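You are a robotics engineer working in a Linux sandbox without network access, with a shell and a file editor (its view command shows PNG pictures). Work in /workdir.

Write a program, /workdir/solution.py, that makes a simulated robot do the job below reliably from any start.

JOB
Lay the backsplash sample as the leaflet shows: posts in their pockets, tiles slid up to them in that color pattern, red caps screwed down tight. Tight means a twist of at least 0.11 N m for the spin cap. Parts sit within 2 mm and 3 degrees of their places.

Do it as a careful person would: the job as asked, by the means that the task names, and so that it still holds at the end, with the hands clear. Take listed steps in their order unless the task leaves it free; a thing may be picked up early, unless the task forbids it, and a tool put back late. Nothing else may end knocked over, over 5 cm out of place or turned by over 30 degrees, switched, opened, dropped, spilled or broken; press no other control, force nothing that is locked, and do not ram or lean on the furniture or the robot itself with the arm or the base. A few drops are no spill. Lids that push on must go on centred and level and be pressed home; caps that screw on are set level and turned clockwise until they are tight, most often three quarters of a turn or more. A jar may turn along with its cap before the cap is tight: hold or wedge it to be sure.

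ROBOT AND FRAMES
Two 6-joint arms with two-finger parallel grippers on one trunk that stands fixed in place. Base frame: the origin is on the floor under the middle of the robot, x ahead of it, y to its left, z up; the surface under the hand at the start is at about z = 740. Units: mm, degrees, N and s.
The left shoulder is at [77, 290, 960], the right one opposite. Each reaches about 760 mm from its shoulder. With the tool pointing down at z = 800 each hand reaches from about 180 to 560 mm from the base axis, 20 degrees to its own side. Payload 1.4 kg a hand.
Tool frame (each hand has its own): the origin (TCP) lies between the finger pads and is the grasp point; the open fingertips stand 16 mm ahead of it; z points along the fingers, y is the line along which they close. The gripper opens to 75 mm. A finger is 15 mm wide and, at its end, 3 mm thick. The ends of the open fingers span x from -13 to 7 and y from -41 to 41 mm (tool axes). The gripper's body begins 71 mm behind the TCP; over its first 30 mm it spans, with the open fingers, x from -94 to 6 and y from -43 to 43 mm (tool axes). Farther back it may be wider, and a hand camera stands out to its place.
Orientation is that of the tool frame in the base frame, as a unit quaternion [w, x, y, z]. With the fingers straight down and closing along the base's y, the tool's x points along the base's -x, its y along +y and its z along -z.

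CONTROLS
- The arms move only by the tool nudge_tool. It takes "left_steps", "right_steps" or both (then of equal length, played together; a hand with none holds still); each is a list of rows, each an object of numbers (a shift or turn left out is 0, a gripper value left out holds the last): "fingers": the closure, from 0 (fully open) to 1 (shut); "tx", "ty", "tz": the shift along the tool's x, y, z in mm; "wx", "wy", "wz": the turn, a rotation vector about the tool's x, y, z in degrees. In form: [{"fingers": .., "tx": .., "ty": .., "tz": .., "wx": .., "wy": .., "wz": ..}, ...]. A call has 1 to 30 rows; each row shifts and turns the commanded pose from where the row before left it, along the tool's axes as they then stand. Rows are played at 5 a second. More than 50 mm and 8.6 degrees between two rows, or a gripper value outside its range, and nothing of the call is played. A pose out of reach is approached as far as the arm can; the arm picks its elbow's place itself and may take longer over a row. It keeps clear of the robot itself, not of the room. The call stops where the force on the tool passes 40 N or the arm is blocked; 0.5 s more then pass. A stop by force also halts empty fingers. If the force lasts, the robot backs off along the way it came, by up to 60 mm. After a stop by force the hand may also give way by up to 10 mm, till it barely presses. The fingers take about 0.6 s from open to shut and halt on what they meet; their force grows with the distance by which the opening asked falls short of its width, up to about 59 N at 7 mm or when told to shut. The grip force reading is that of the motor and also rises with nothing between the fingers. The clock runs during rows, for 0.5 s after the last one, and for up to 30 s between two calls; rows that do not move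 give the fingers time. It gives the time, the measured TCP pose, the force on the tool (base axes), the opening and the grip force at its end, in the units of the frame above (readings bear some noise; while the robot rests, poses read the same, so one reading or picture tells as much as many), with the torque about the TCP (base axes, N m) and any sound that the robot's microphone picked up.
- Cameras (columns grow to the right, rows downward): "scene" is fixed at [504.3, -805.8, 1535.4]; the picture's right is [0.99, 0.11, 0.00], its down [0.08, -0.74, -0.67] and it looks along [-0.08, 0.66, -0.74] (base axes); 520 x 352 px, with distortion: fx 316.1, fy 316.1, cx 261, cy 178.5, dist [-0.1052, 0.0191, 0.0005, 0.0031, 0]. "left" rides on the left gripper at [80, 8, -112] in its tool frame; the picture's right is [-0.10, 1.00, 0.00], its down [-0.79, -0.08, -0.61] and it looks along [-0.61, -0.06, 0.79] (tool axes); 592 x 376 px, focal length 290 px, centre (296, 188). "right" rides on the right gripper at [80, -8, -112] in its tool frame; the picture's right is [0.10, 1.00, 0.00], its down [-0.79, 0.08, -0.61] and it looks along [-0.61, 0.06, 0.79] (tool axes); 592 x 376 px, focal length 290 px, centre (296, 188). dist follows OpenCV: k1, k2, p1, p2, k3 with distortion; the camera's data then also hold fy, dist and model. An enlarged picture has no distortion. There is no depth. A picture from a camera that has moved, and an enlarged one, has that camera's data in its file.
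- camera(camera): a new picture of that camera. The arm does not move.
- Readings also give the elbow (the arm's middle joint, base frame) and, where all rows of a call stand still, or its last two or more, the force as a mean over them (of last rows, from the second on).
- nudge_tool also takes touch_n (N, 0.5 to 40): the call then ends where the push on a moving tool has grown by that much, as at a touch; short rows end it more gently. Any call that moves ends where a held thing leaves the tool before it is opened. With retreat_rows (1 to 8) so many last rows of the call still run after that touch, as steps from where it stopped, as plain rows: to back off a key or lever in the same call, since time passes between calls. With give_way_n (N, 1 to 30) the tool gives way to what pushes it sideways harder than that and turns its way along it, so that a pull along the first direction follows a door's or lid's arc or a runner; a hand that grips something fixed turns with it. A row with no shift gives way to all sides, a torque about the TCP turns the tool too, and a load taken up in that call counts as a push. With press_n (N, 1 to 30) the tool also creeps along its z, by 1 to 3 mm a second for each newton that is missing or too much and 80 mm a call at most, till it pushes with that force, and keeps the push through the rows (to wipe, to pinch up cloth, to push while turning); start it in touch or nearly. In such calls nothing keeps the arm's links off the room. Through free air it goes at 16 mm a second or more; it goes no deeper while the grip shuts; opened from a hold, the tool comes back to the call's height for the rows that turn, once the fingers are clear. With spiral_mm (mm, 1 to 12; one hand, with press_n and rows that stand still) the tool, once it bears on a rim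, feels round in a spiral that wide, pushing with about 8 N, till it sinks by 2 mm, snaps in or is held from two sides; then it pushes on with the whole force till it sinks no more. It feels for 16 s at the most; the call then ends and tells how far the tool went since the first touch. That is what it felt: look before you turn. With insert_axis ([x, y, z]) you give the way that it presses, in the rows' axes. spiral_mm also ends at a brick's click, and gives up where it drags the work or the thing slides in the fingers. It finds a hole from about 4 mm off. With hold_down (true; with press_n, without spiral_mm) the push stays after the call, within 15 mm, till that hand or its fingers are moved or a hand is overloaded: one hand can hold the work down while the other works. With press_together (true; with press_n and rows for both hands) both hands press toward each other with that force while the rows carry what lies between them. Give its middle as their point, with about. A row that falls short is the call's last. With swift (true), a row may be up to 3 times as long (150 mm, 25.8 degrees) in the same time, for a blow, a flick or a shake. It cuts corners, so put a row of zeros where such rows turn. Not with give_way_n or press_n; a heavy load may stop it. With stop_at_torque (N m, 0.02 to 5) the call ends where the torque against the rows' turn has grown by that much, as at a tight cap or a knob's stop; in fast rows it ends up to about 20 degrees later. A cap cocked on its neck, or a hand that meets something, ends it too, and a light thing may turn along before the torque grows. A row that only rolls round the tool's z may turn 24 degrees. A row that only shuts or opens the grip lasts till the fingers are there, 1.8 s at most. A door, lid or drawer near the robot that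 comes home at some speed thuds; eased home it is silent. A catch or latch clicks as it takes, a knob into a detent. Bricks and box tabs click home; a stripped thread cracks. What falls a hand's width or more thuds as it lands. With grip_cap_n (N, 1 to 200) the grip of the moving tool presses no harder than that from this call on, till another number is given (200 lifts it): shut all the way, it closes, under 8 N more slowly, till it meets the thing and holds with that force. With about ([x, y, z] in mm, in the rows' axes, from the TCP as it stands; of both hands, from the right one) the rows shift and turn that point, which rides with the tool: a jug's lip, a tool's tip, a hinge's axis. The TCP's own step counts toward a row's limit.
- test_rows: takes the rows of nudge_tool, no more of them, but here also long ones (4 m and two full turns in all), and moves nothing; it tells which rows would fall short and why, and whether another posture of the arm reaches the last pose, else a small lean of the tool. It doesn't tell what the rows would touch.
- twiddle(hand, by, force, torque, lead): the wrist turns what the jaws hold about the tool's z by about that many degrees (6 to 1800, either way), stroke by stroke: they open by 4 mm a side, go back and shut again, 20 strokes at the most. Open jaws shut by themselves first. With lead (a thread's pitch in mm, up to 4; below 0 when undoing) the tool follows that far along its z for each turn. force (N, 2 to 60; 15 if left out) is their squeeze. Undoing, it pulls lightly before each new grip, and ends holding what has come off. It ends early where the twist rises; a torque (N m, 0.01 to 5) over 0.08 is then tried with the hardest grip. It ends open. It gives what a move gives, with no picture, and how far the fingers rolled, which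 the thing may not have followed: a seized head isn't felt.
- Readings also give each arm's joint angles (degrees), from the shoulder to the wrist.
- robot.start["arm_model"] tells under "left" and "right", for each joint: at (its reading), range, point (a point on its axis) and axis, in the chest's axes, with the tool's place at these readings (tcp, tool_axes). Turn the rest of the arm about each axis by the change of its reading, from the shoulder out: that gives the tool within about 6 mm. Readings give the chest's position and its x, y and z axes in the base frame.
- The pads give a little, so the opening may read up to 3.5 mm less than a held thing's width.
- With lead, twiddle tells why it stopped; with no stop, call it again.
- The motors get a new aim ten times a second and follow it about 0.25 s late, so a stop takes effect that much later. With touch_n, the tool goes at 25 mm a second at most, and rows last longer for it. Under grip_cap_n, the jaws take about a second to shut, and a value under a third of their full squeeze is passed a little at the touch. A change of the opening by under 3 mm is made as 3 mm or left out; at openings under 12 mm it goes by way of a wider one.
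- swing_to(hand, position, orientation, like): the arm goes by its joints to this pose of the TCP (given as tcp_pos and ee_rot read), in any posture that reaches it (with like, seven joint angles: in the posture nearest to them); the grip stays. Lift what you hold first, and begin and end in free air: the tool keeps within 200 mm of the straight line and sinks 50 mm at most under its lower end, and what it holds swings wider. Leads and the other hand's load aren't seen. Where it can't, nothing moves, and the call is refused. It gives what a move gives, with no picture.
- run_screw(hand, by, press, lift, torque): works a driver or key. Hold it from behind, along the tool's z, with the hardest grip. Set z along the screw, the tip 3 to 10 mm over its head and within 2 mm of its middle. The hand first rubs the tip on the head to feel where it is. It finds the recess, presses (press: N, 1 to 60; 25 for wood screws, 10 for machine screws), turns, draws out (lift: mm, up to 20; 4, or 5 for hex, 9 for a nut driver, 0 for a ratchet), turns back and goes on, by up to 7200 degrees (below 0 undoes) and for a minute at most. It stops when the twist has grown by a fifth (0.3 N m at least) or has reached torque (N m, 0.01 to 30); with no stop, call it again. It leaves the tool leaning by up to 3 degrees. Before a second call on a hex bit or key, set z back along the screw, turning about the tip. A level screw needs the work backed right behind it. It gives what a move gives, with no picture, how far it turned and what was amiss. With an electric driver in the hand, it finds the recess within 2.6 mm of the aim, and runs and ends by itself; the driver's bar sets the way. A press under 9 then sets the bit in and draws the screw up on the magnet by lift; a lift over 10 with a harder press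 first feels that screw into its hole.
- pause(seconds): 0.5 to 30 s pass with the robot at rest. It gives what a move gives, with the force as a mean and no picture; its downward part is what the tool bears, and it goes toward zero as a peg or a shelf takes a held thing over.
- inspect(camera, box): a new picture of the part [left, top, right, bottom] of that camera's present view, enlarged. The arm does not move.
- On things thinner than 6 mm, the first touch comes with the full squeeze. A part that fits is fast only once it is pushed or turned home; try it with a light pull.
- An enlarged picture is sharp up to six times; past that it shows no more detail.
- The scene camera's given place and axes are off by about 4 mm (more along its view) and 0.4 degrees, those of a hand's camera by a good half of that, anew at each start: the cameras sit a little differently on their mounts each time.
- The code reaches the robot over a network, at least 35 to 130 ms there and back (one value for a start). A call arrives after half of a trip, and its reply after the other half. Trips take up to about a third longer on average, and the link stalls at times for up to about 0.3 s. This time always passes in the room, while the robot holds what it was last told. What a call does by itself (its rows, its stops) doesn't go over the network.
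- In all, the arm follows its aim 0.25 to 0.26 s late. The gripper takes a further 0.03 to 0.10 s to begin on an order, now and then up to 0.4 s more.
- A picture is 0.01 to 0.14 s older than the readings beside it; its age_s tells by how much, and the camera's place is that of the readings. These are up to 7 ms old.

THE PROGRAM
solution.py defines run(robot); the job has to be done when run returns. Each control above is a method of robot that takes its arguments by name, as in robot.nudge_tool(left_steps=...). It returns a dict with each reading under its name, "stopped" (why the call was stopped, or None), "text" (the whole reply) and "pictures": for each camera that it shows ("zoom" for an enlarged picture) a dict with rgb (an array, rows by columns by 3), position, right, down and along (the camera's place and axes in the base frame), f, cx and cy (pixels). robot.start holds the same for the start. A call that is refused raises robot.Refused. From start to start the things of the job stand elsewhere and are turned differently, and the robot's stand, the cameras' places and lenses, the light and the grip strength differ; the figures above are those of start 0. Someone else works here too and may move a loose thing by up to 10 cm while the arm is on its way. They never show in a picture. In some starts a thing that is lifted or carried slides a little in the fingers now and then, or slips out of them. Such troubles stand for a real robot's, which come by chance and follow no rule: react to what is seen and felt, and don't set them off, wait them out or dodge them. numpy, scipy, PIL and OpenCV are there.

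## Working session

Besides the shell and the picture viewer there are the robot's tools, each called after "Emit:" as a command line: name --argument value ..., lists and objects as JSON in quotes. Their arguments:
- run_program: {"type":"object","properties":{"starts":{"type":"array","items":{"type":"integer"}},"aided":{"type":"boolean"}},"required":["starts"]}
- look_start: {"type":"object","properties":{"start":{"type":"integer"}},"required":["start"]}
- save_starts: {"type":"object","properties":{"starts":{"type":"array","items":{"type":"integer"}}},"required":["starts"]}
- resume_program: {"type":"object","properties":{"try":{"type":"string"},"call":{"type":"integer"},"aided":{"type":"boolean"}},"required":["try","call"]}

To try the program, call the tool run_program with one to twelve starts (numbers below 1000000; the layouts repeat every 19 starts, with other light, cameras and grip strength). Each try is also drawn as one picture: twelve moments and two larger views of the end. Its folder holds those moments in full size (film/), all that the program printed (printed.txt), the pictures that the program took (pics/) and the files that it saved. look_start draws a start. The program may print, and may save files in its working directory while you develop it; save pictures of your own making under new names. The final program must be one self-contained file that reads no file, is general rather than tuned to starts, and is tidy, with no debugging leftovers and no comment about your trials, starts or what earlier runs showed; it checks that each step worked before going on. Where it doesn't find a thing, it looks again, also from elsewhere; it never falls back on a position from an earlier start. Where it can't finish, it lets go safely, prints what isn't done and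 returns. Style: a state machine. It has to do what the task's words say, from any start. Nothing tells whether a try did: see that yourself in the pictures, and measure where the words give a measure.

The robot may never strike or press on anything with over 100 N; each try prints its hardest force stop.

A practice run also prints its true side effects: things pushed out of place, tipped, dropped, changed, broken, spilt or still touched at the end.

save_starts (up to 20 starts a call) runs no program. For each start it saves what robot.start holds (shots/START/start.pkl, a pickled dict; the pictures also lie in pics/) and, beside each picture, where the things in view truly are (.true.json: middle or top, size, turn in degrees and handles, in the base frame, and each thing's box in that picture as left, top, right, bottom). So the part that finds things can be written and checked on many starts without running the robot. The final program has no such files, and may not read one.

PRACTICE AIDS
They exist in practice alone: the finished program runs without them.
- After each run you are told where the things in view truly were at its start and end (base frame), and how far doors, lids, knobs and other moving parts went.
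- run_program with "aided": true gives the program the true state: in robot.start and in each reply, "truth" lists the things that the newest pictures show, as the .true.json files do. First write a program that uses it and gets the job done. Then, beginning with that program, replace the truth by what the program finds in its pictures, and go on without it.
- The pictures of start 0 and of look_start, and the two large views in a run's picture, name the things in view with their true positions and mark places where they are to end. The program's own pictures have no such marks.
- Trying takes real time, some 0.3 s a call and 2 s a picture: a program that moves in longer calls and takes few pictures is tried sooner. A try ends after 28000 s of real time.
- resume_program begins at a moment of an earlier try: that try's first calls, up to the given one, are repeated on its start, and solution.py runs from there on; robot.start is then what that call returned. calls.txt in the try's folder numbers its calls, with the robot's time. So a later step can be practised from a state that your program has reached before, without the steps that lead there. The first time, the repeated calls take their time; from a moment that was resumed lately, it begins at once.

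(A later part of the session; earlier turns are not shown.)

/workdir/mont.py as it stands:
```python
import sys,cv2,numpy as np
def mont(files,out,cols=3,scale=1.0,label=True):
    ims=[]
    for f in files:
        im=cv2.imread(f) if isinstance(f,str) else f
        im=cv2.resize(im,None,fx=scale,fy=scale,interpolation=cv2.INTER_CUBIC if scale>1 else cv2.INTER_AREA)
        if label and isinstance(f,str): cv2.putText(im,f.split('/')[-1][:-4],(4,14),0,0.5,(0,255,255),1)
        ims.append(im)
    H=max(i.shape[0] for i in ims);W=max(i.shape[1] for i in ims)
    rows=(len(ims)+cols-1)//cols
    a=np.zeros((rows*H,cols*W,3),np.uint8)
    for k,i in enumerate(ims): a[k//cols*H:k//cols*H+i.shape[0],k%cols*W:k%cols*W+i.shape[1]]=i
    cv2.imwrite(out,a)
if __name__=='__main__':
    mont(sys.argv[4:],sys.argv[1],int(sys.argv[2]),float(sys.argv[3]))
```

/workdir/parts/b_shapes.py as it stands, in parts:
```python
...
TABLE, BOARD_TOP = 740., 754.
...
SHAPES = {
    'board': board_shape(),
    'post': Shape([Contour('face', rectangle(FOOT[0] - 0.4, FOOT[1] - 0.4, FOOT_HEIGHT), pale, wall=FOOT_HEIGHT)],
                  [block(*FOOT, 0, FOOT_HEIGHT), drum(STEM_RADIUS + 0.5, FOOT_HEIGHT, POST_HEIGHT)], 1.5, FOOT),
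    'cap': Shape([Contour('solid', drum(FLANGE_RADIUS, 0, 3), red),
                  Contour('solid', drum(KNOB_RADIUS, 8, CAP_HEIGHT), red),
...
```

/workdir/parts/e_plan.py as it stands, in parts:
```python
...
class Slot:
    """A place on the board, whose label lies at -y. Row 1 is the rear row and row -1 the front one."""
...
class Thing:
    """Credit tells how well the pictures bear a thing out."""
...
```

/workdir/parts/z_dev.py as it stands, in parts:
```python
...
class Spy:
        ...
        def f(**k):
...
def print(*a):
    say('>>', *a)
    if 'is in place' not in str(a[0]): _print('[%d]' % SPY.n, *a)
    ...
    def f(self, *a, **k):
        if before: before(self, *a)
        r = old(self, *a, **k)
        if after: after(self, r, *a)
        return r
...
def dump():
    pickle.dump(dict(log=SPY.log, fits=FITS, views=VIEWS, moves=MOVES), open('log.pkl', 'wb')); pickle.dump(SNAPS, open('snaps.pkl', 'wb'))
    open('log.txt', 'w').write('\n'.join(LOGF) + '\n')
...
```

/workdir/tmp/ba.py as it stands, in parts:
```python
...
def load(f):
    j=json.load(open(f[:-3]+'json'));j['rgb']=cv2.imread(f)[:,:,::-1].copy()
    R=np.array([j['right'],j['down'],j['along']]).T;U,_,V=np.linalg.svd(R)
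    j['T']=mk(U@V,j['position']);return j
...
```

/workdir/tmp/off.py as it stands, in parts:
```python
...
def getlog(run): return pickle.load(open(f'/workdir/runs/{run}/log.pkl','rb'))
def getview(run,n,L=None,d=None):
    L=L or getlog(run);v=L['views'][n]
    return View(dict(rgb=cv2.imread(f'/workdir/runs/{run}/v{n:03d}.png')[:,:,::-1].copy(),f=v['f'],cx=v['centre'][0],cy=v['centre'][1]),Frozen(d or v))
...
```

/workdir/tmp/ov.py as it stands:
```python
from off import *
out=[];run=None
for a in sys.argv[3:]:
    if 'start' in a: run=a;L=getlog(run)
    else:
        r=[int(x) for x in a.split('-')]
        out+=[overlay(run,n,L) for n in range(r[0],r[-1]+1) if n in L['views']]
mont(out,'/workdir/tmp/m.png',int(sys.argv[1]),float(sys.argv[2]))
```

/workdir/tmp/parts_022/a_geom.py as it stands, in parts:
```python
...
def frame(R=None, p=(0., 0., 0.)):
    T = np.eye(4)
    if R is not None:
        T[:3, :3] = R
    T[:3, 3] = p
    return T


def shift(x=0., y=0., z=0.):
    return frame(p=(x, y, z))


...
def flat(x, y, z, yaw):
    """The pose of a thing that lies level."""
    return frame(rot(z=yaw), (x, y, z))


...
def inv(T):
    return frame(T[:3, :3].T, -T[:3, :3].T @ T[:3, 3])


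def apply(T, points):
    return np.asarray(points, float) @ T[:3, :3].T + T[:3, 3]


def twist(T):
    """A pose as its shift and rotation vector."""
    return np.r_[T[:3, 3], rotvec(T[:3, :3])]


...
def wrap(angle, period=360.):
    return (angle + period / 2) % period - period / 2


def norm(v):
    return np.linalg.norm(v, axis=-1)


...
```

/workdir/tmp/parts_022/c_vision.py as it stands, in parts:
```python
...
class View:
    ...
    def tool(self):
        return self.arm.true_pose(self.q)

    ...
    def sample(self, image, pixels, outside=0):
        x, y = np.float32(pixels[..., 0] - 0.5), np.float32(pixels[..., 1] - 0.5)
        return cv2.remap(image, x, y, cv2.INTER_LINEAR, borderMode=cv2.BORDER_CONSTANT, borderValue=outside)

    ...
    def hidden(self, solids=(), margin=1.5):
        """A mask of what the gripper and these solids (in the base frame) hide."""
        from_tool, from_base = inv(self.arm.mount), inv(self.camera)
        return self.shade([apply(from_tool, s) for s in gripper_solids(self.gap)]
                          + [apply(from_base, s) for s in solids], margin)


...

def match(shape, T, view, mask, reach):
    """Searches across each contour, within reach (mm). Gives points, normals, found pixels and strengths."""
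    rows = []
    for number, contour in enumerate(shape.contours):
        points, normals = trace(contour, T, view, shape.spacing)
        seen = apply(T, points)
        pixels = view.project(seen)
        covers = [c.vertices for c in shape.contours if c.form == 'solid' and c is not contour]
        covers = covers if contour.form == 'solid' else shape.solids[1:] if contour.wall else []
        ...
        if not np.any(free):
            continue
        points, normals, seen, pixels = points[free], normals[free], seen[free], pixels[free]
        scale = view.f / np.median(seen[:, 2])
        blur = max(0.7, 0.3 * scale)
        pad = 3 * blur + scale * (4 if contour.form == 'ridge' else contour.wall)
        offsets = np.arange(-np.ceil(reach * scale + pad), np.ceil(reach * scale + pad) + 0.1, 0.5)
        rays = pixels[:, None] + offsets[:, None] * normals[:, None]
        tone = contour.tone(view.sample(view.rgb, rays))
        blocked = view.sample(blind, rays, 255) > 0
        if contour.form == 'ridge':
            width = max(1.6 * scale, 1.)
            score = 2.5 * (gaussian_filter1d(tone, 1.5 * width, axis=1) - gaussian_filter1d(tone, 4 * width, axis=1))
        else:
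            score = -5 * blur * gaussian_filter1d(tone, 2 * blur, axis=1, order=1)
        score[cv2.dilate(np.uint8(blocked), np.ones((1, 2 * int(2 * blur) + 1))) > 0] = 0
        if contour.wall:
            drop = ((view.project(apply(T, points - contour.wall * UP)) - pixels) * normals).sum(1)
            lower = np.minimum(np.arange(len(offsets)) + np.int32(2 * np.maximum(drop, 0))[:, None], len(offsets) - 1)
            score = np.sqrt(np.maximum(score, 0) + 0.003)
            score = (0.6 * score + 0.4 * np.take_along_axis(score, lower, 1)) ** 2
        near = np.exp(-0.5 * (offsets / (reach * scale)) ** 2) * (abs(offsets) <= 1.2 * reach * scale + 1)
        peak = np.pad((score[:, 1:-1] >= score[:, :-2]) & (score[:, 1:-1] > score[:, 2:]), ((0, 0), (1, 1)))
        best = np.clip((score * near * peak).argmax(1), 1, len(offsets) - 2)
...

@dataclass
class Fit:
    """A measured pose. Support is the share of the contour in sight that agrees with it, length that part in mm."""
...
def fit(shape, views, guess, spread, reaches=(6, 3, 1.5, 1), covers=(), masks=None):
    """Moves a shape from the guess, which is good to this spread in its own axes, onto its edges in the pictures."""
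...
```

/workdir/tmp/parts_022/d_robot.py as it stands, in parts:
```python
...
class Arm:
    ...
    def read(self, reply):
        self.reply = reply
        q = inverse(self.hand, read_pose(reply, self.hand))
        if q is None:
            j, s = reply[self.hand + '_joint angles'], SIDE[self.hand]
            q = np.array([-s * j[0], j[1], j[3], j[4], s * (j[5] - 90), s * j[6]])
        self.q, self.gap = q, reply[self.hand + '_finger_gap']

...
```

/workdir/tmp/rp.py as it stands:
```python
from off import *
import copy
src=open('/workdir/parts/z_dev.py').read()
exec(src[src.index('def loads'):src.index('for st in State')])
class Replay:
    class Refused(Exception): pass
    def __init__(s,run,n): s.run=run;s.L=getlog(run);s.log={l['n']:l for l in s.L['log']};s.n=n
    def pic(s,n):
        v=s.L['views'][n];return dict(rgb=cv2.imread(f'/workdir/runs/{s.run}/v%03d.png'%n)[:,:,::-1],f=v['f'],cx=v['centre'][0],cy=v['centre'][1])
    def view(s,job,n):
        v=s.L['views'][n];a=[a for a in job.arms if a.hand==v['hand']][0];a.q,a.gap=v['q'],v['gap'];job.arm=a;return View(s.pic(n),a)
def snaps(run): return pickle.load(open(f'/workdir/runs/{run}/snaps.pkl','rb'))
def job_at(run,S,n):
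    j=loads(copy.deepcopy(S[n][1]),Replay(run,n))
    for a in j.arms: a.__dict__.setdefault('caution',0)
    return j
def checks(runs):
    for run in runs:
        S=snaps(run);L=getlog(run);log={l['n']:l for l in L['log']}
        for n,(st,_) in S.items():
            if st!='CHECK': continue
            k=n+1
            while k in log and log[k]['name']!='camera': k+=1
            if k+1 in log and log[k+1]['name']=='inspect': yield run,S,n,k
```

View /workdir/tmp/m.png

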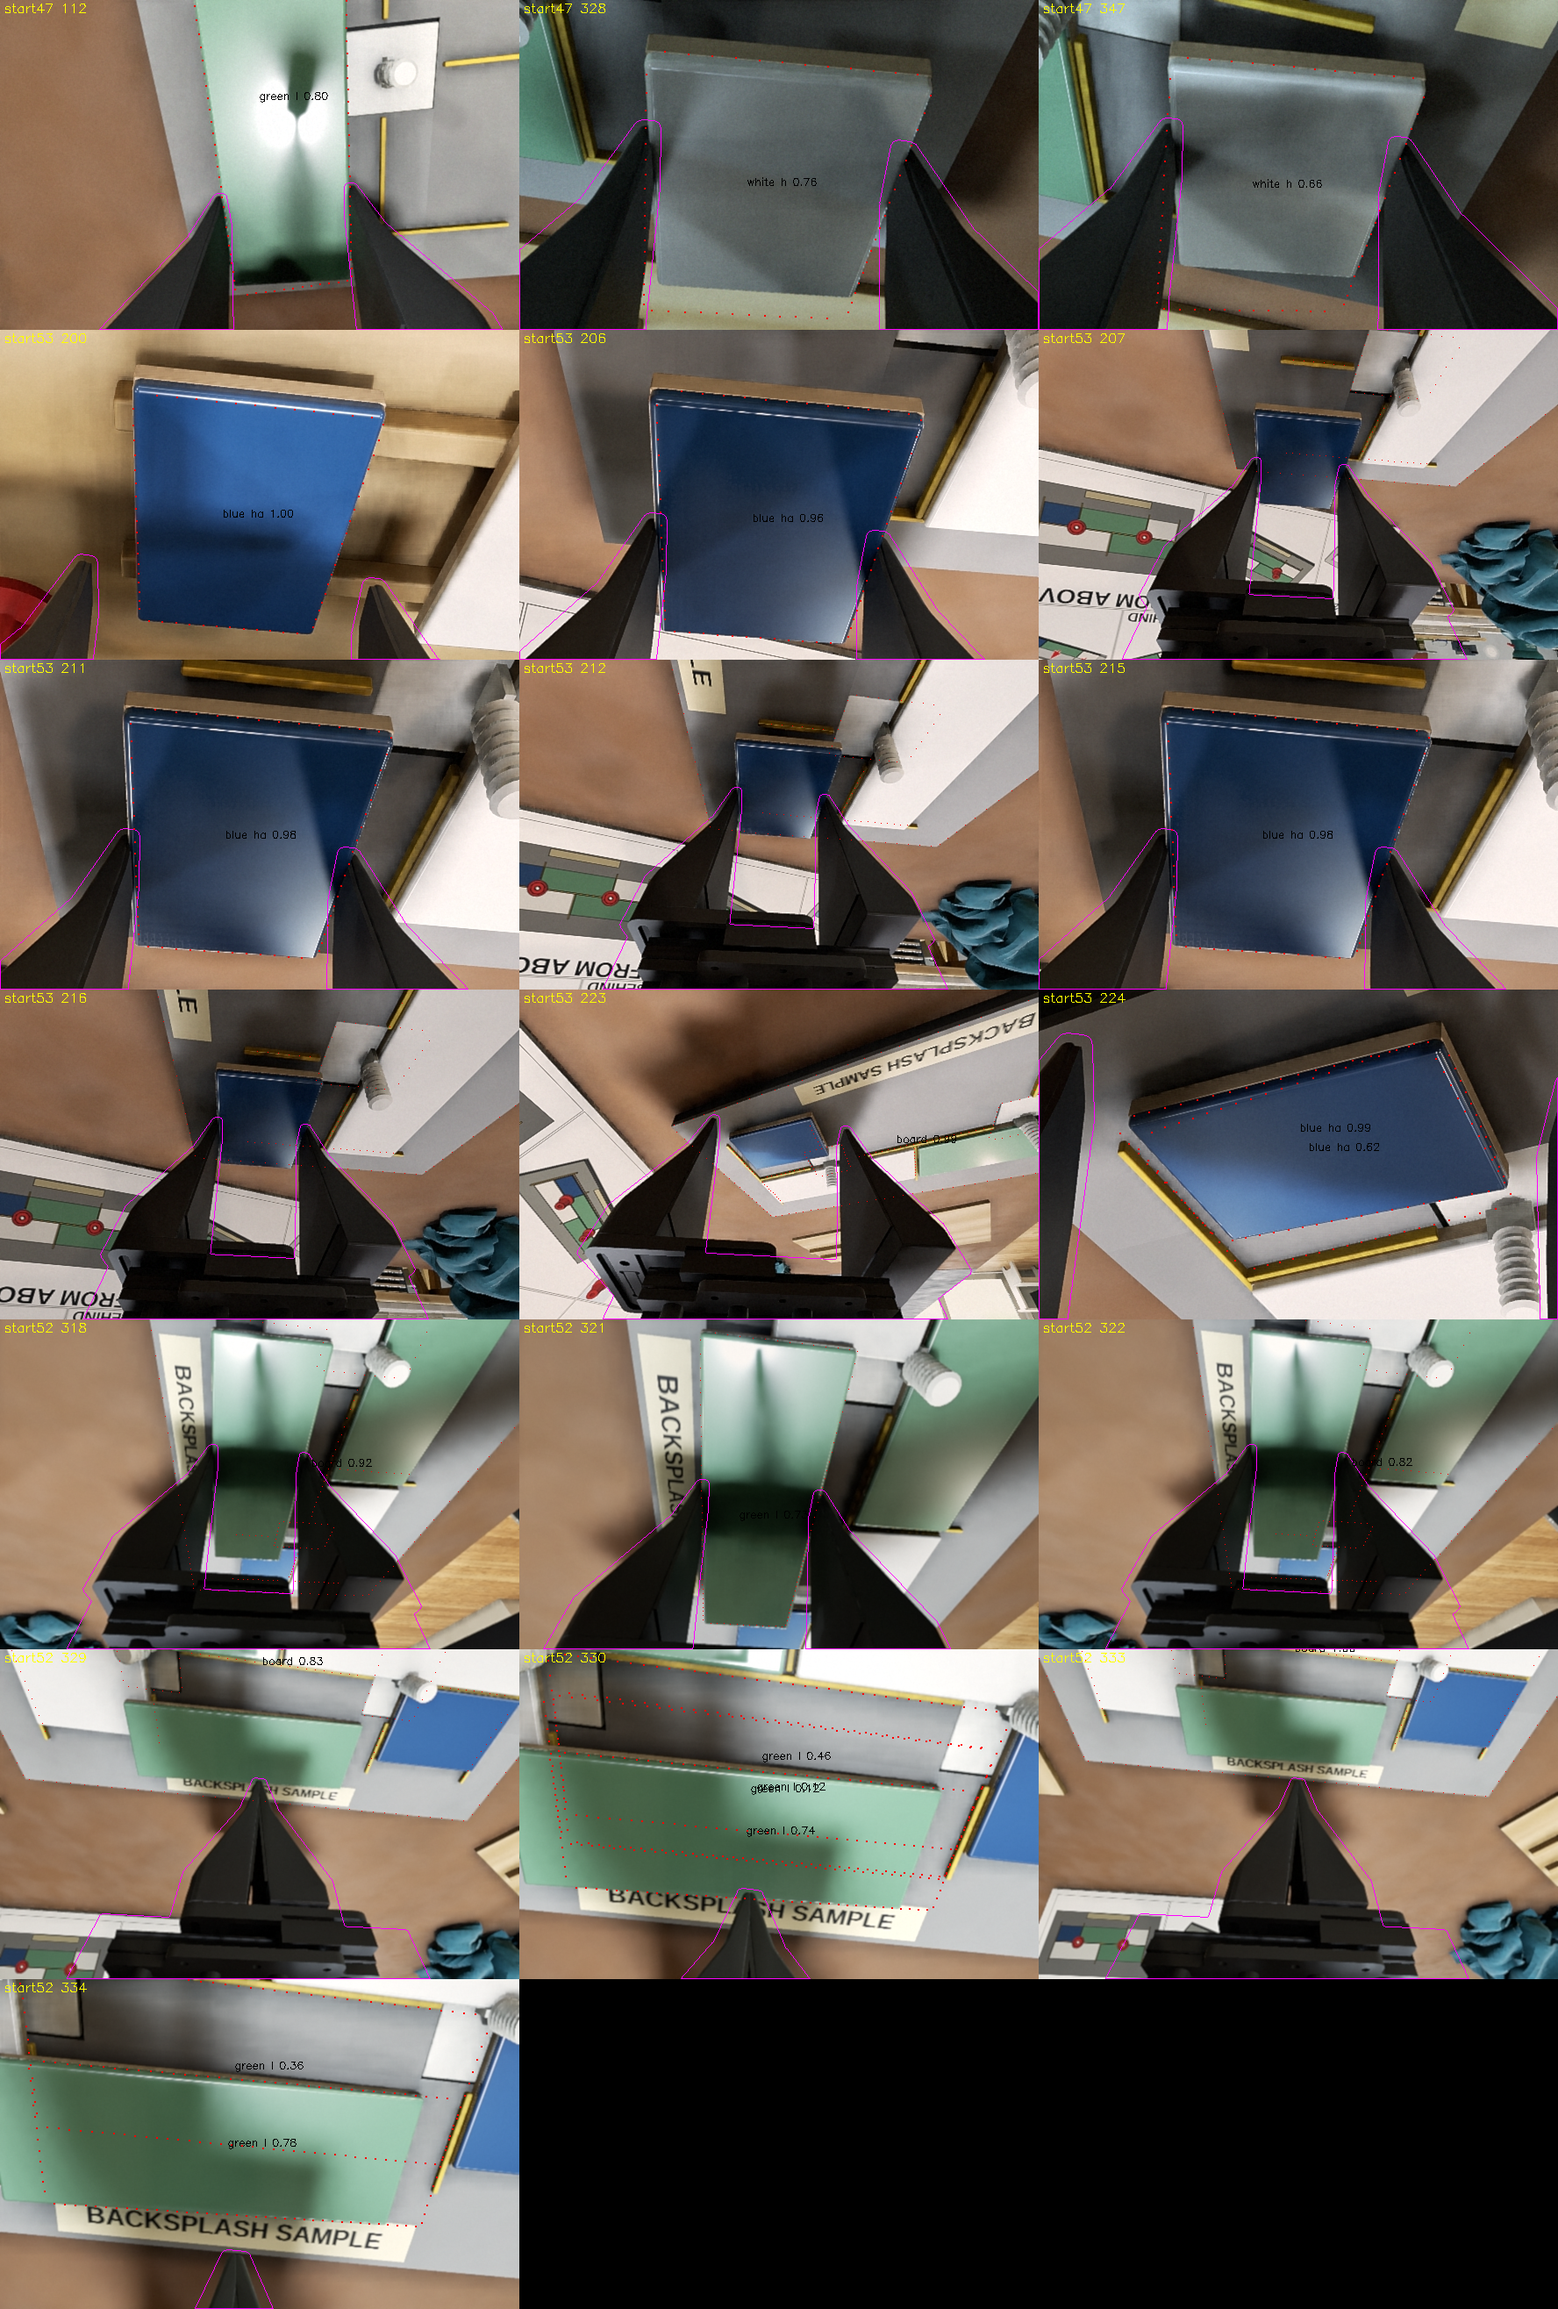

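```bash
cd /workdir/tmp; cat > t26.py <<'E'
# in-hand measurements with truth
from rp import *
out=[]
for r in sorted(glob.glob('/workdir/runs/017_*')+glob.glob('/workdir/runs/02[2-9]_*')):
    run=r.split('/')[-1];S=snaps(run);L=getlog(run);log={l['n']:l for l in L['log']};ns=sorted(S)
    for n,n2 in zip(ns,ns[1:]+[9999]):
        if S[n][0]!='PUT': continue
        j=job_at(run,S,n);kind=j.held.kind;name={'post':'leveling post','cap':'spin cap'}.get(kind,kind);first=True
        for k in range(n+1,min(n2+1,max(log))):
            if log[k]['name']!='inspect': continue
            Ft=[f for f in L['fits'] if f['views'][0]['n']==k];Fb=[f for f in L['fits'] if f['views'][0]['n']==k+1 and f['kind']=='board'] if log[k+1]['name']=='camera' else []
            tr=log[k+1 if Fb else k]['r'].get('truth',[]);b=[t for t in tr if 'backer' in t['name']]
            c=[t for t in tr if t['name']==name]
            if not b or not c: continue
            B=flat(*b[0]['centre'][:2],BOARD_TOP,b[0]['yaw']);c=max(c,key=lambda t:t['centre'][2])
            out.append(dict(run=run,n=k,kind=kind,grip=j.grip,plan=j.route.grip,first=first,Ft=Ft,Fb=Fb,truth=apply(inv(B),c['centre']),yaw=wrap(c['yaw']-b[0]['yaw'],180),board=j.board,aside=j.route.aside));first=False
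pickle.dump(out,open('inhand.pkl','wb'));print(len(out))
E
python3 t26.py; cat > t27.py <<'E'
from off import *
D=pickle.load(open('inhand.pkl','rb'));H={'post':17.75,'cap':14.5}
rows={}
for e in D:
    if not e['Fb']: continue
    P=inv(e['Fb'][-1]['res']['pose'])@e['Ft'][-1]['res']['pose'];err=apply(P,(0,0,H.get(e['kind'],4)))-e['truth']
    v=e['Ft'][-1]['views'][0];d=twist(inv(v['tool']@inv(e['grip']))@e['Ft'][-1]['res']['pose'])
    rows.setdefault(e['kind'],[]).append(np.r_[err,d])
    if norm(err)>4.5: print(e['run'],e['n'],e['kind'],'err',err.round(1),'vs grasp',d.round(1),'s%.2f l%.0f'%(e['Ft'][-1]['res']['support'],e['Ft'][-1]['res']['length']),'board s%.2f l%.0f'%(e['Fb'][-1]['res']['support'],e['Fb'][-1]['res']['length']))
for k,a in rows.items(): a=np.array(a);print(k,len(a),'mean',a.mean(0),'sd',a.std(0))
E
python3 t27.py
```

```text
580
017_start10 51 post err [4.  4.3 2.3] vs grasp [-5.6 -1.3  3.9  2.8  6.2 10.1] s0.72 l81 board s0.99 l760
017_start17 27 post err [ 6.7 -1.4  0.6] vs grasp [-0.3 -2.4  1.5 -1.8 -2.9  0.7] s0.93 l94 board s0.98 l520
017_start17 58 post err [ 5.7 -1.9  1.1] vs grasp [-0.6  1.4 -0.8  0.1 -0.   0.2] s0.76 l84 board s0.96 l796
017_start4 75 post err [-8.6 -2.2  1.2] vs grasp [-2.1  0.3  0.9  0.6 -0.8 -0.2] s1.00 l104 board s1.00 l452
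017_start4 102 green long tile err [5.2 2.6 0.5] vs grasp [ 1.6 -0.2 -1.  -0.1 -0.4 -0. ] s1.00 l330 board s0.79 l460
017_start9 24 post err [ 5.8 -1.2  1.4] vs grasp [ 0.5  0.5  0.2 -0.2 -0.  -0.2] s1.00 l100 board s0.98 l520
017_start9 56 post err [3.8 2.8 5. ] vs grasp [ 1.4 -0.1  2.4 -0.2 -0.6  0.6] s1.00 l99 board s0.96 l760
022_start20 304 green long tile err [-4.   3.3  0.2] vs grasp [ 1.  -0.1 -1.6  0.5 -0.5 -0.4] s0.75 l240 board s0.76 l220
022_start26 32 post err [-1.4 -5.2 -0.1] vs grasp [ 1.1  1.4  0.4 -0.4  0.   0.9] s0.85 l86 board s0.95 l448
022_start26 68 post err [-2.3 -0.4  4. ] vs grasp [ 0.7 -2.4  2.9 -2.2  2.7  0.1] s0.96 l98 board s0.99 l708
022_start27 32 post err [-3.4 -0.7  3.4] vs grasp [ 0.  -1.8 -0.1 -0.3 -0.4 -0.5] s1.00 l108 board s0.97 l416
022_start27 58 post err [-3.6  4.4  0.3] vs grasp [-0.5  0.9  1.  -0.8  0.5  0. ] s1.00 l99 board s0.99 l596
022_start32 82 post err [-8.  -5.1  5.8] vs grasp [-2.5 -7.4  6.1 -8.4 -6.  -4.4] s0.86 l99 board s1.00 l516
023_start41 34 post err [-0.8 -4.7  2. ] vs grasp [-0.5 -0.2 -0.9  0.2 -1.1 -0.1] s0.94 l90 board s1.00 l784
023_start45 34 post err [ 0.9 -6.8  4.3] vs grasp [ 0.4  0.5 -0.5  2.1 -1.3 -2.7] s0.99 l104 board s0.44 l200
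023_start45 38 post err [ 1.1 -8.8  1.8] vs grasp [ 0.5  0.6 -0.7  1.5 -1.6 -3.1] s1.00 l104 board s0.46 l204
023_start45 42 post err [  1.  -10.    1.3] vs grasp [ 0.4  0.6 -0.7  1.5 -1.4 -3. ] s0.99 l104 board s0.46 l184
023_start45 45 post err [-0.4 -4.2  3.7] vs grasp [ 0.4  0.5 -0.5  1.6 -1.4 -3.1] s0.99 l104 board s0.96 l408
023_start45 558 cap err [-54.9 -81.1   0.8] vs grasp [ 0.5  0.6  0.1 -0.4 -1.7  1.7] s0.90 l106 board s0.90 l188
023_start47 33 post err [ 5.3 -0.2  0.1] vs grasp [ 0.1 -1.7 -0.6 -0.6 -0.3  2.4] s0.96 l100 board s0.99 l532
023_start47 73 post err [5.2 2.2 1.7] vs grasp [0.4 0.3 0.6 0.1 0.5 0.7] s1.00 l100 board s0.99 l760
023_start47 328 white half tile err [3.1 0.5 4. ] vs grasp [-3.3  0.3  5.3 -2.7 -6.6 -2.6] s0.76 l111 board s1.00 l192
023_start47 334 white half tile err [3.6 0.  3.4] vs grasp [-0.2  0.3 -0.7  0.4  1.3  0.4] s0.71 l102 board s0.98 l176
023_start47 339 white half tile err [2.7 0.6 3.9] vs grasp [ 0.  -0.2  0.3 -0.5 -0.5 -0.3] s0.69 l102 board s1.00 l172
023_start47 347 white half tile err [3.8 1.4 7.6] vs grasp [-0.1 -1.4  3.6 -3.4 -4.3 -2.2] s0.66 l99 board s0.98 l168
023_start47 377 white half tile err [3.6 1.  2.7] vs grasp [-2.2 -1.7  4.8 -2.3 -5.5 -2.4] s0.66 l93 board s0.98 l160
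023_start48 94 post err [-2.4  5.4  0.7] vs grasp [ 2.6 -1.3  0.9  1.2  1.1  0.5] s0.68 l76 board s0.96 l808
023_start52 311 green long tile err [ 9.7  1.  -0.3] vs grasp [-0.1 -0.7  1.6 -0.5  1.6  0.7] s0.75 l234 board s0.98 l176
023_start52 317 green long tile err [ 7.3  0.2 -0.9] vs grasp [-0.  -1.5  1.1 -1.3  1.6 -0. ] s0.73 l225 board s0.92 l136
023_start52 321 green long tile err [ 7.1  0.  -0.8] vs grasp [-0.1 -1.5  1.2 -1.3  1.8 -0. ] s0.73 l228 board s0.82 l124
023_start53 158 white long tile err [-4.5 -1.1 -1. ] vs grasp [ 2.6 -1.1 -1.7  0.4 -1.   1. ] s0.82 l261 board s0.74 l244
023_start53 206 blue half tile err [ 3.5  1.  -3.9] vs grasp [ 3.8  2.1  0.1  0.4 -4.2 -0.2] s0.96 l162 board s0.82 l144
023_start53 211 blue half tile err [ 3.7  1.2 -4.1] vs grasp [ 3.8  2.1  0.2  0.2 -4.3 -0.2] s0.98 l165 board s0.88 l144
023_start53 215 blue half tile err [ 3.7  0.5 -4.1] vs grasp [ 3.7  2.2  0.2  0.1 -4.2 -0.2] s0.98 l165 board s0.81 l136
023_start53 243 blue half tile err [ 3.6  1.5 -3.3] vs grasp [ 3.8  0.4 -1.  -0.5 -0.9 -0.1] s0.96 l159 board s0.76 l128
023_start53 275 blue half tile err [ 4.   0.5 -3.5] vs grasp [ 2.8  2.4 -1.4 -0.3 -0.8  0.5] s0.96 l165 board s0.77 l132
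023_start53 298 blue half tile err [ 3.5  0.6 -3.1] vs grasp [ 1.7  0.3 -0.9 -0.4 -0.9 -0.4] s0.98 l156 board s0.82 l148
023_start53 303 blue half tile err [ 3.4  1.  -3.4] vs grasp [ 1.9  0.3 -1.1 -0.4 -1.  -0.3] s0.98 l156 board s0.79 l132
023_start55 334 white half tile err [-1.8  1.5  5.7] vs grasp [-0.4  3.1  7.1  6.2 -9.9  2.8] s0.92 l132 board s0.94 l360
post 130 mean [-0.24 -0.38  1.67 -0.03 -0.28  0.82 -0.08 -0.42  0.19] sd [2.13 1.96 0.93 1.3  1.48 1.09 1.48 1.6  1.85]
green long tile 171 mean [ 0.6   0.36 -0.31  0.16 -0.25 -0.84 -0.13  0.29 -0.09] sd [1.6  0.85 1.16 1.52 1.05 1.38 2.05 1.01 0.36]
white long tile 129 mean [ 0.08 -0.17 -0.2  -0.34 -0.04 -0.03  0.02  0.01  0.15] sd [1.66 0.87 0.82 1.41 0.89 1.05 0.54 0.96 0.39]
white half tile 60 mean [ 0.34  0.25  0.14  0.22  0.24 -0.14 -0.53  0.72 -0.22] sd [1.42 0.72 1.79 1.25 1.35 2.84 2.23 3.64 1.15]
blue half tile 41 mean [ 0.84  0.39 -1.87  0.53  0.26 -0.13 -0.52 -1.85 -0.23] sd [1.64 1.08 1.29 1.65 0.97 1.09 0.94 2.29 0.45]
cap 43 mean [-1.14 -2.02  0.41  0.87  0.53 -1.42 -0.04 -1.32  0.02] sd [ 8.32 12.22  0.78  1.2   1.36  1.36  0.54  1.48  0.96]
```

```bash
cd /workdir/tmp; cat > t27.py <<'E'
from off import *
D=pickle.load(open('inhand.pkl','rb'));H={'post':17.75,'cap':14.5}
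rows={}
for e,nx in zip(D,D[1:]+[dict(first=True)]):
    if not e['Fb'] or not nx['first'] or e['first']: continue
    h=(0,0,H.get(e['kind'],4));v=e['Ft'][-1]['views'][0]
    P=inv(e['Fb'][-1]['res']['pose'])@e['Ft'][-1]['res']['pose'];err=apply(P,h)-e['truth']
    e2=apply(inv(e['Fb'][-1]['guess'])@e['Ft'][-1]['res']['pose'],h)-e['truth']
    e3=apply(inv(e['Fb'][-1]['res']['pose'])@v['tool']@inv(e['grip']),h)-e['truth']
    if norm(err)>30: continue
    d=twist(inv(v['tool']@inv(e['grip']))@e['Ft'][-1]['res']['pose'])
    rows.setdefault(e['kind'],[]).append(np.r_[err,e2,e3])
    if norm(err[:2])>2.8 or abs(err[2])>3: print(e['run'],e['n'],e['kind'],'err',err.round(1),'cal',e2.round(1),'vs grasp',d.round(1),'s%.2f l%.0f'%(e['Ft'][-1]['res']['support'],e['Ft'][-1]['res']['length']),'board s%.2f l%.0f'%(e['Fb'][-1]['res']['support'],e['Fb'][-1]['res']['length']))
for k,a in rows.items(): a=np.array(a);print(k,len(a),'mean',a.mean(0)[:3],'rms (fit | cal board | grasp grip)',np.sqrt((a**2).mean(0)))
E
python3 t27.py; python3 ov.py 3 1 023_start52 312 322 321 023_start53 216 023_start45 35 46 017_start4 75 76 023_start55 334
```

```text
017_start17 126 green long tile err [3.9 0.4 0.5] cal [3.5 0.7 0.8] vs grasp [-4.   1.   1.9  0.5 -1.7  0.3] s0.95 l162 board s1.00 l260
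017_start17 454 white long tile err [-2.9 -1.   0. ] cal [-3.6 -1.2 -0.7] vs grasp [ 0.7 -0.  -0.4  0.1 -0.2 -0.1] s0.92 l294 board s0.92 l368
022_start24 211 white long tile err [ 3.3 -1.   0.1] cal [ 3.3 -1.3  0.8] vs grasp [-3.8  0.7  1.3  0.1  2.4 -0.4] s0.80 l249 board s0.99 l348
022_start24 282 green long tile err [-0.5  1.3 -4.2] cal [ 0.1  0.4 -3. ] vs grasp [-0.4 -0.3 -2.6  0.5 -0.8  0.2] s0.81 l261 board s0.93 l220
022_start32 230 white long tile err [-3.1  0.3 -0.4] cal [-4.1  1.3  0.1] vs grasp [-1.6  1.9  0.6  0.1 -0.1 -0.6] s0.88 l291 board s0.99 l284
022_start32 664 green long tile err [2.6 1.7 0.8] cal [ 2.6  1.5 -0.2] vs grasp [ 1.8 -1.6 -1.4 -1.1  0.7  0.4] s0.90 l282 board s1.00 l192
022_start32 777 green long tile err [2.9 0.6 0.3] cal [2.8 1.1 0.6] vs grasp [-0.6 -0.5 -1.9 -0.6  0.7  0. ] s0.94 l294 board s0.97 l144
023_start39 227 blue half tile err [-0.3  0.7 -3.8] cal [ 0.6  0.8 -3.7] vs grasp [-0.9  0.3 -1.8  2.  -2.6  0.6] s0.77 l123 board s0.91 l236
023_start47 78 post err [3.1 0.9 2.6] cal [4.2 1.8 2.8] vs grasp [0.4 0.3 0.6 0.1 0.6 0.7] s1.00 l100 board s0.99 l544
023_start47 347 white half tile err [3.8 1.4 7.6] cal [4.7 2.3 8.4] vs grasp [-0.1 -1.4  3.6 -3.4 -4.3 -2.2] s0.66 l99 board s0.98 l168
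023_start47 377 white half tile err [3.6 1.  2.7] cal [2.4 0.5 3.4] vs grasp [-2.2 -1.7  4.8 -2.3 -5.5 -2.4] s0.66 l93 board s0.98 l160
023_start52 168 white long tile err [ 3.  -0.7 -0.6] cal [ 3.  -0.6 -0.1] vs grasp [-2.1  0.  -1.4  0.   1.   0.4] s0.90 l282 board s1.00 l320
023_start52 321 green long tile err [ 7.1  0.  -0.8] cal [ 6.6 -0.7 -0.9] vs grasp [-0.1 -1.5  1.2 -1.3  1.8 -0. ] s0.73 l228 board s0.82 l124
023_start52 368 green long tile err [-1.2  0.1 -3.7] cal [-1.6 -0.5 -3. ] vs grasp [-0.3 -2.2 -4.   0.6  1.4  0. ] s0.87 l291 board s1.00 l132
023_start53 169 white long tile err [-3.5 -0.6 -2.1] cal [-4.2 -0.6 -3.6] vs grasp [ 3.1 -0.8 -2.1 -0.2 -1.1  0.4] s0.82 l252 board s0.75 l248
023_start53 215 blue half tile err [ 3.7  0.5 -4.1] cal [ 2.  -0.3 -3.6] vs grasp [ 3.7  2.2  0.2  0.1 -4.2 -0.2] s0.98 l165 board s0.81 l136
023_start53 247 blue half tile err [ 3.2  0.6 -3.1] cal [ 1.5  4.4 -3.1] vs grasp [ 3.7  0.4 -0.9 -0.6 -0.8 -0.2] s0.98 l159 board s0.76 l128
023_start53 275 blue half tile err [ 4.   0.5 -3.5] cal [ 2.2  4.8 -2.9] vs grasp [ 2.8  2.4 -1.4 -0.3 -0.8  0.5] s0.96 l165 board s0.77 l132
023_start53 303 blue half tile err [ 3.4  1.  -3.4] cal [ 2.1  5.5 -2.9] vs grasp [ 1.9  0.3 -1.1 -0.4 -1.  -0.3] s0.98 l156 board s0.79 l132
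post 46 mean [-0.32 -0.05  1.57] rms (fit | cal board | grasp grip) [1.12 0.73 1.65 1.5  0.95 1.9  1.64 1.41 1.23]
green long tile 62 mean [ 0.61  0.42 -0.19] rms (fit | cal board | grasp grip) [1.51 0.81 1.19 1.56 0.94 1.26 2.02 1.26 1.51]
white long tile 43 mean [-0.04 -0.08 -0.1 ] rms (fit | cal board | grasp grip) [1.64 0.79 0.82 1.79 1.03 1.14 1.58 1.17 1.08]
white half tile 20 mean [ 0.38  0.26 -0.1 ] rms (fit | cal board | grasp grip) [1.54 0.74 2.01 1.85 1.24 2.27 1.92 1.27 2.47]
blue half tile 17 mean [ 0.81  0.34 -1.99] rms (fit | cal board | grasp grip) [1.8  1.   2.34 1.16 2.45 2.1  0.97 1.27 2.21]
cap 17 mean [ 0.04 -0.08  0.34] rms (fit | cal board | grasp grip) [0.64 0.61 0.85 1.34 0.73 1.25 1.62 1.41 2.31]
```

View /workdir/tmp/m.png

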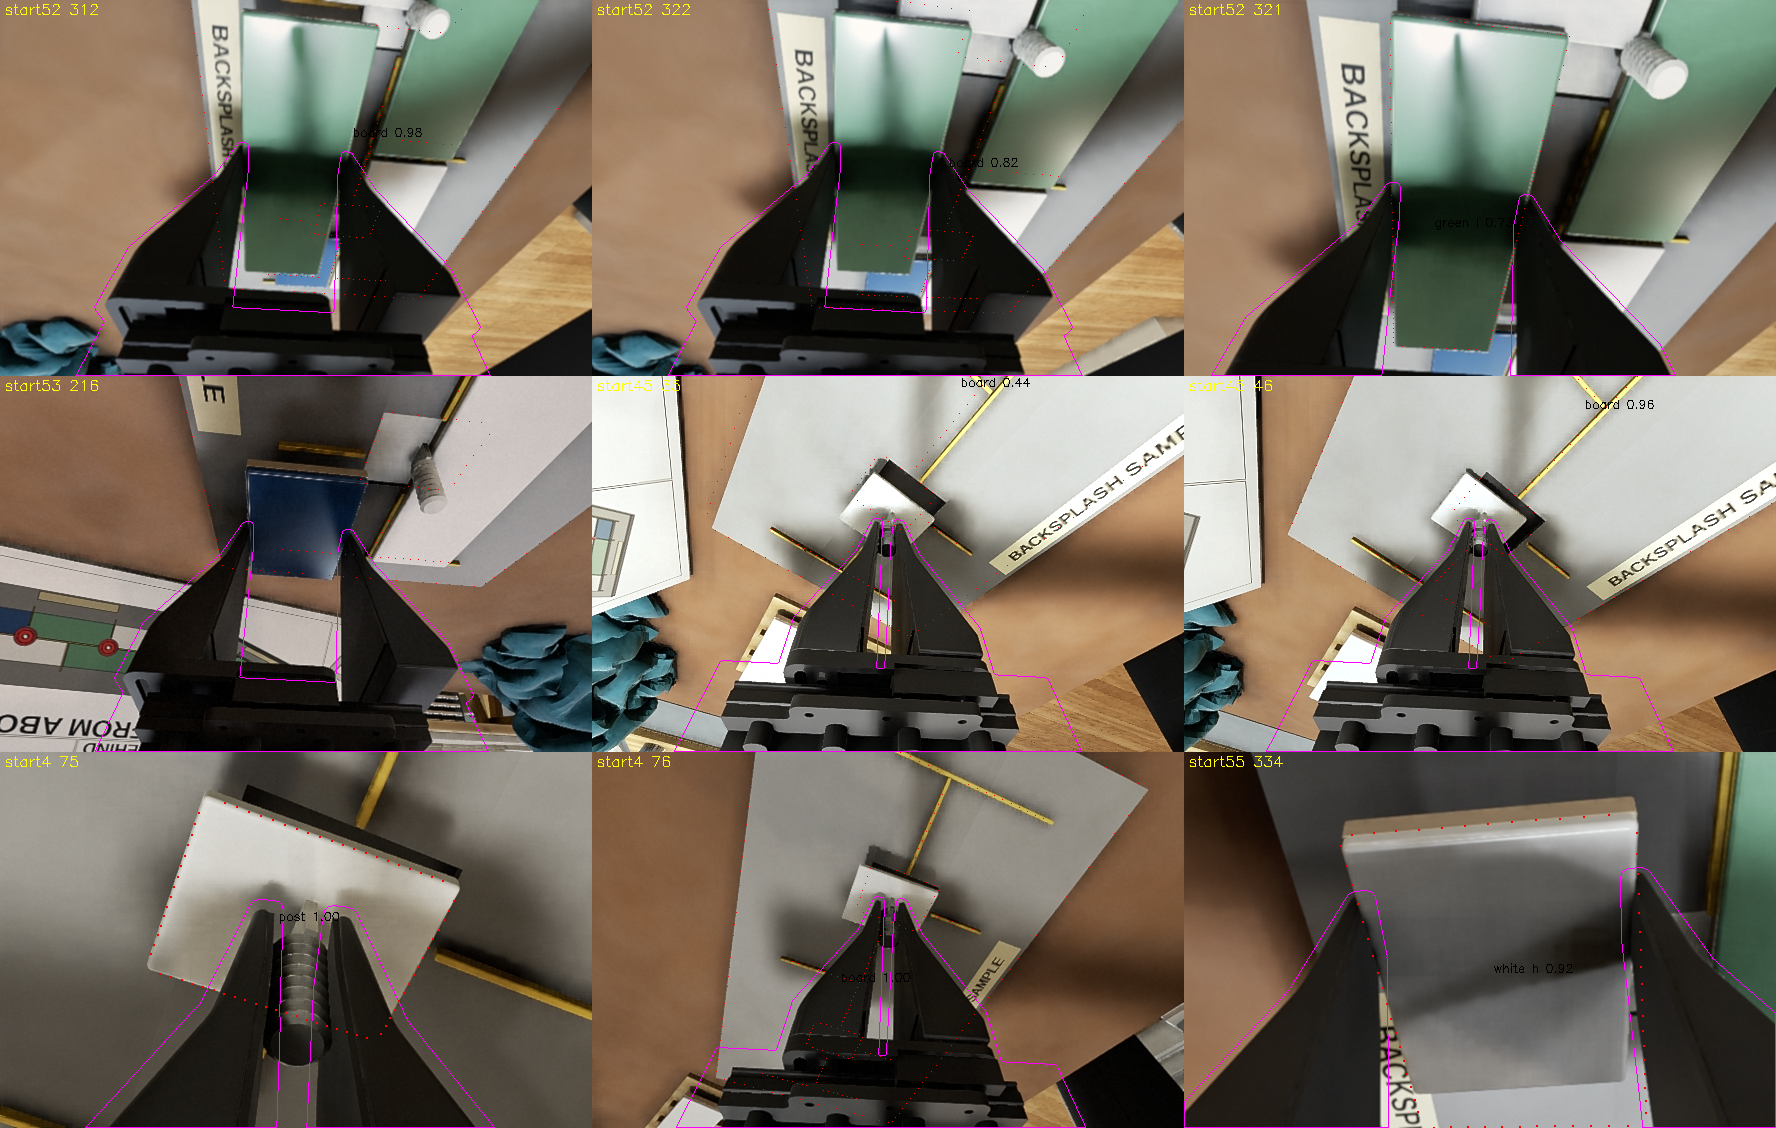

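```bash
cd /workdir/tmp; cat > ev.py <<'E'
# evaluation sets for track variants
from off import *
import functools
Ls={}
def LL(run):
    if run not in Ls: Ls[run]=dict(views=getlog(run)['views'])
    return Ls[run]
H={'post':17.75,'cap':14.5}
def meas_set():
    for e in pickle.load(open('meas.pkl','rb')):
        kind,x,row=e['slot'];t=e['truth'][0]
        if not e['Ft'] or norm(t[:2])>30: continue
        v=getview(e['run'],e['n'],LL(e['run']),e['Ft'][0]['views'][0]);B=e['Fb'][-1]['res']['pose']
        home=Slot(kind,x,row).home
        covers=[s for x in(-76.4,76.4) for s in Thing('post',B@shift(x,0,-3.5)).solids] if row else []
        g=[]
        for f in e['Ft']:
            if not any(np.allclose(f['guess'],h) for h in g): g.append(f['guess'])
        yield dict(id=(e['run'],e['n']),kind=kind,view=v,B=B,truth=home[:3,3]+t,guesses=g,covers=covers,home=home)
def hand_set():
    for e in pickle.load(open('inhand.pkl','rb')):
        v=getview(e['run'],e['n'],LL(e['run']),e['Ft'][0]['views'][0])
        if e['first']: grip=e['grip']
        B=e['Fb'][-1]['res']['pose'] if e['Fb'] and e['Fb'][-1]['res']['support']>.7 else None
        yield dict(id=(e['run'],e['n']),kind=e['kind'],view=v,B=B,truth=e['truth'],guesses=[v.tool@inv(grip)],covers=[],first=e['first'],grip=grip)
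def err(c,pose): return apply(inv(c['B'])@pose,(0,0,H.get(c['kind'],4)))-c['truth']
E
cat > t28.py <<'E'
from ev import *
import off,sys
src=open('/workdir/parts/c_vision.py').read();m=src[src.index('def match'):src.index('@dataclass\nclass Fit')]
def variant(name):
    s=m
    old="            score = -5 * blur * gaussian_filter1d(tone, 2 * blur, axis=1, order=1)\n"
    if name!='cur':
        floor,gam,dil=name
        s=s.replace("tone = contour.tone(view.sample(view.rgb, rays))","rgb = view.sample(view.rgb, rays); tone = contour.tone(rgb)")
        s=s.replace(old,old+f"""            if contour.form != 'edge':
                step = 5 * blur * norm(gaussian_filter1d({gam}, 2 * blur, axis=1, order=1))
                gate = np.clip(cv2.dilate(np.float32(score), np.ones((1, 2 * int({dil} * blur) + 1))) / 0.12, {floor} * (contour.tone is pale), 1)
                score = np.sqrt(np.maximum(score, 0) * step) * 0 + step * gate if {dil} else np.maximum(np.sqrt(np.maximum(score, 0) * step), {floor} * (contour.tone is pale) * step)
""")
    exec(s,off.__dict__)
sets=[c for c in meas_set() if c['kind'].endswith('tile') and abs(c['truth'][2]-4)<.5]
LOG='np.log(rgb + 25) / 1.7';LIN='rgb / (rgb.mean((1, 2), keepdims=True) + 25) / 1.7'
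for name in ['cur',(.4,LOG,2),(.4,LIN,2),(.4,LIN,0),(.4,LOG,0)]:
    variant(name);res={}
    for c in sets:
        true=c['B']@frame(None,c['truth']-(0,0,4));v=c['view']
        r=off.fit(SHAPES[c['kind']],[v],true@shift(1,-1),(3,5,2,3,3,3),(4,2.5,1.5,1),masks=[v.hidden(c['covers'])])
        res.setdefault(c['kind'],[]).append(np.r_[twist(inv(true)@r.pose)[:5],r.support])
    print(name)
    for k,a in sorted(res.items()): a=np.array(a);print('  ',k[:7],len(a),'rms',np.sqrt((a[:,:5]**2).mean(0)),'z %.1f'%a[:,2].mean(),'s %.2f %.2f'%(a[:,5].mean(),np.percentile(a[:,5],5)))
E
time python3 t28.py
```

```text
cur
   blue ha 41 rms [0.77 1.07 1.36 0.85 1.61] z -1.0 s 0.94 0.88
   green l 107 rms [1.32 0.87 1.71 0.67 0.67] z 0.8 s 0.92 0.77
   white h 28 rms [0.54 0.84 0.9  0.56 0.6 ] z -0.7 s 0.99 0.96
   white l 55 rms [0.64 0.69 0.47 0.31 0.3 ] z 0.0 s 0.99 0.97
(0.4, 'np.log(rgb + 25) / 1.7', 2)
   blue ha 41 rms [1.62 1.15 1.77 1.28 2.59] z 0.0 s 0.90 0.81
   green l 107 rms [1.49 0.96 1.2  1.28 0.76] z 0.4 s 0.93 0.85
   white h 28 rms [1.19 0.96 0.77 0.95 1.44] z -0.1 s 0.99 0.95
   white l 55 rms [1.62 1.06 1.05 0.95 0.42] z 0.8 s 0.97 0.92
(0.4, 'rgb / (rgb.mean((1, 2), keepdims=True) + 25) / 1.7', 2)
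   blue ha 41 rms [1.95 1.34 1.13 2.08 3.7 ] z -0.0 s 0.93 0.85
   green l 107 rms [1.72 1.01 1.12 1.66 0.97] z 0.1 s 0.92 0.81
   white h 28 rms [0.61 0.82 0.93 0.65 1.28] z -0.7 s 0.99 0.95
   white l 55 rms [0.63 0.68 0.48 0.35 0.29] z 0.0 s 0.99 0.96
(0.4, 'rgb / (rgb.mean((1, 2), keepdims=True) + 25) / 1.7', 0)
   blue ha 41 rms [0.85 1.08 1.27 0.8  2.01] z -0.9 s 0.95 0.85
   green l 107 rms [1.33 0.9  1.21 1.22 0.69] z 0.6 s 0.95 0.87
   white h 28 rms [0.54 0.85 0.92 0.56 0.58] z -0.7 s 0.99 0.96
   white l 55 rms [0.65 0.67 0.47 0.34 0.31] z 0.0 s 0.99 0.97
(0.4, 'np.log(rgb + 25) / 1.7', 0)
   blue ha 41 rms [0.88 1.08 1.25 0.75 1.72] z -0.8 s 0.94 0.84
   green l 107 rms [1.55 0.93 1.43 1.14 0.67] z 0.8 s 0.94 0.87
   white h 28 rms [0.77 0.87 0.78 0.72 0.55] z -0.4 s 0.99 0.96
   white l 55 rms [1.25 0.91 0.79 0.88 0.26] z 0.5 s 0.99 0.96
real	0m13.291s
user	0m12.630s
sys	0m0.572s
```

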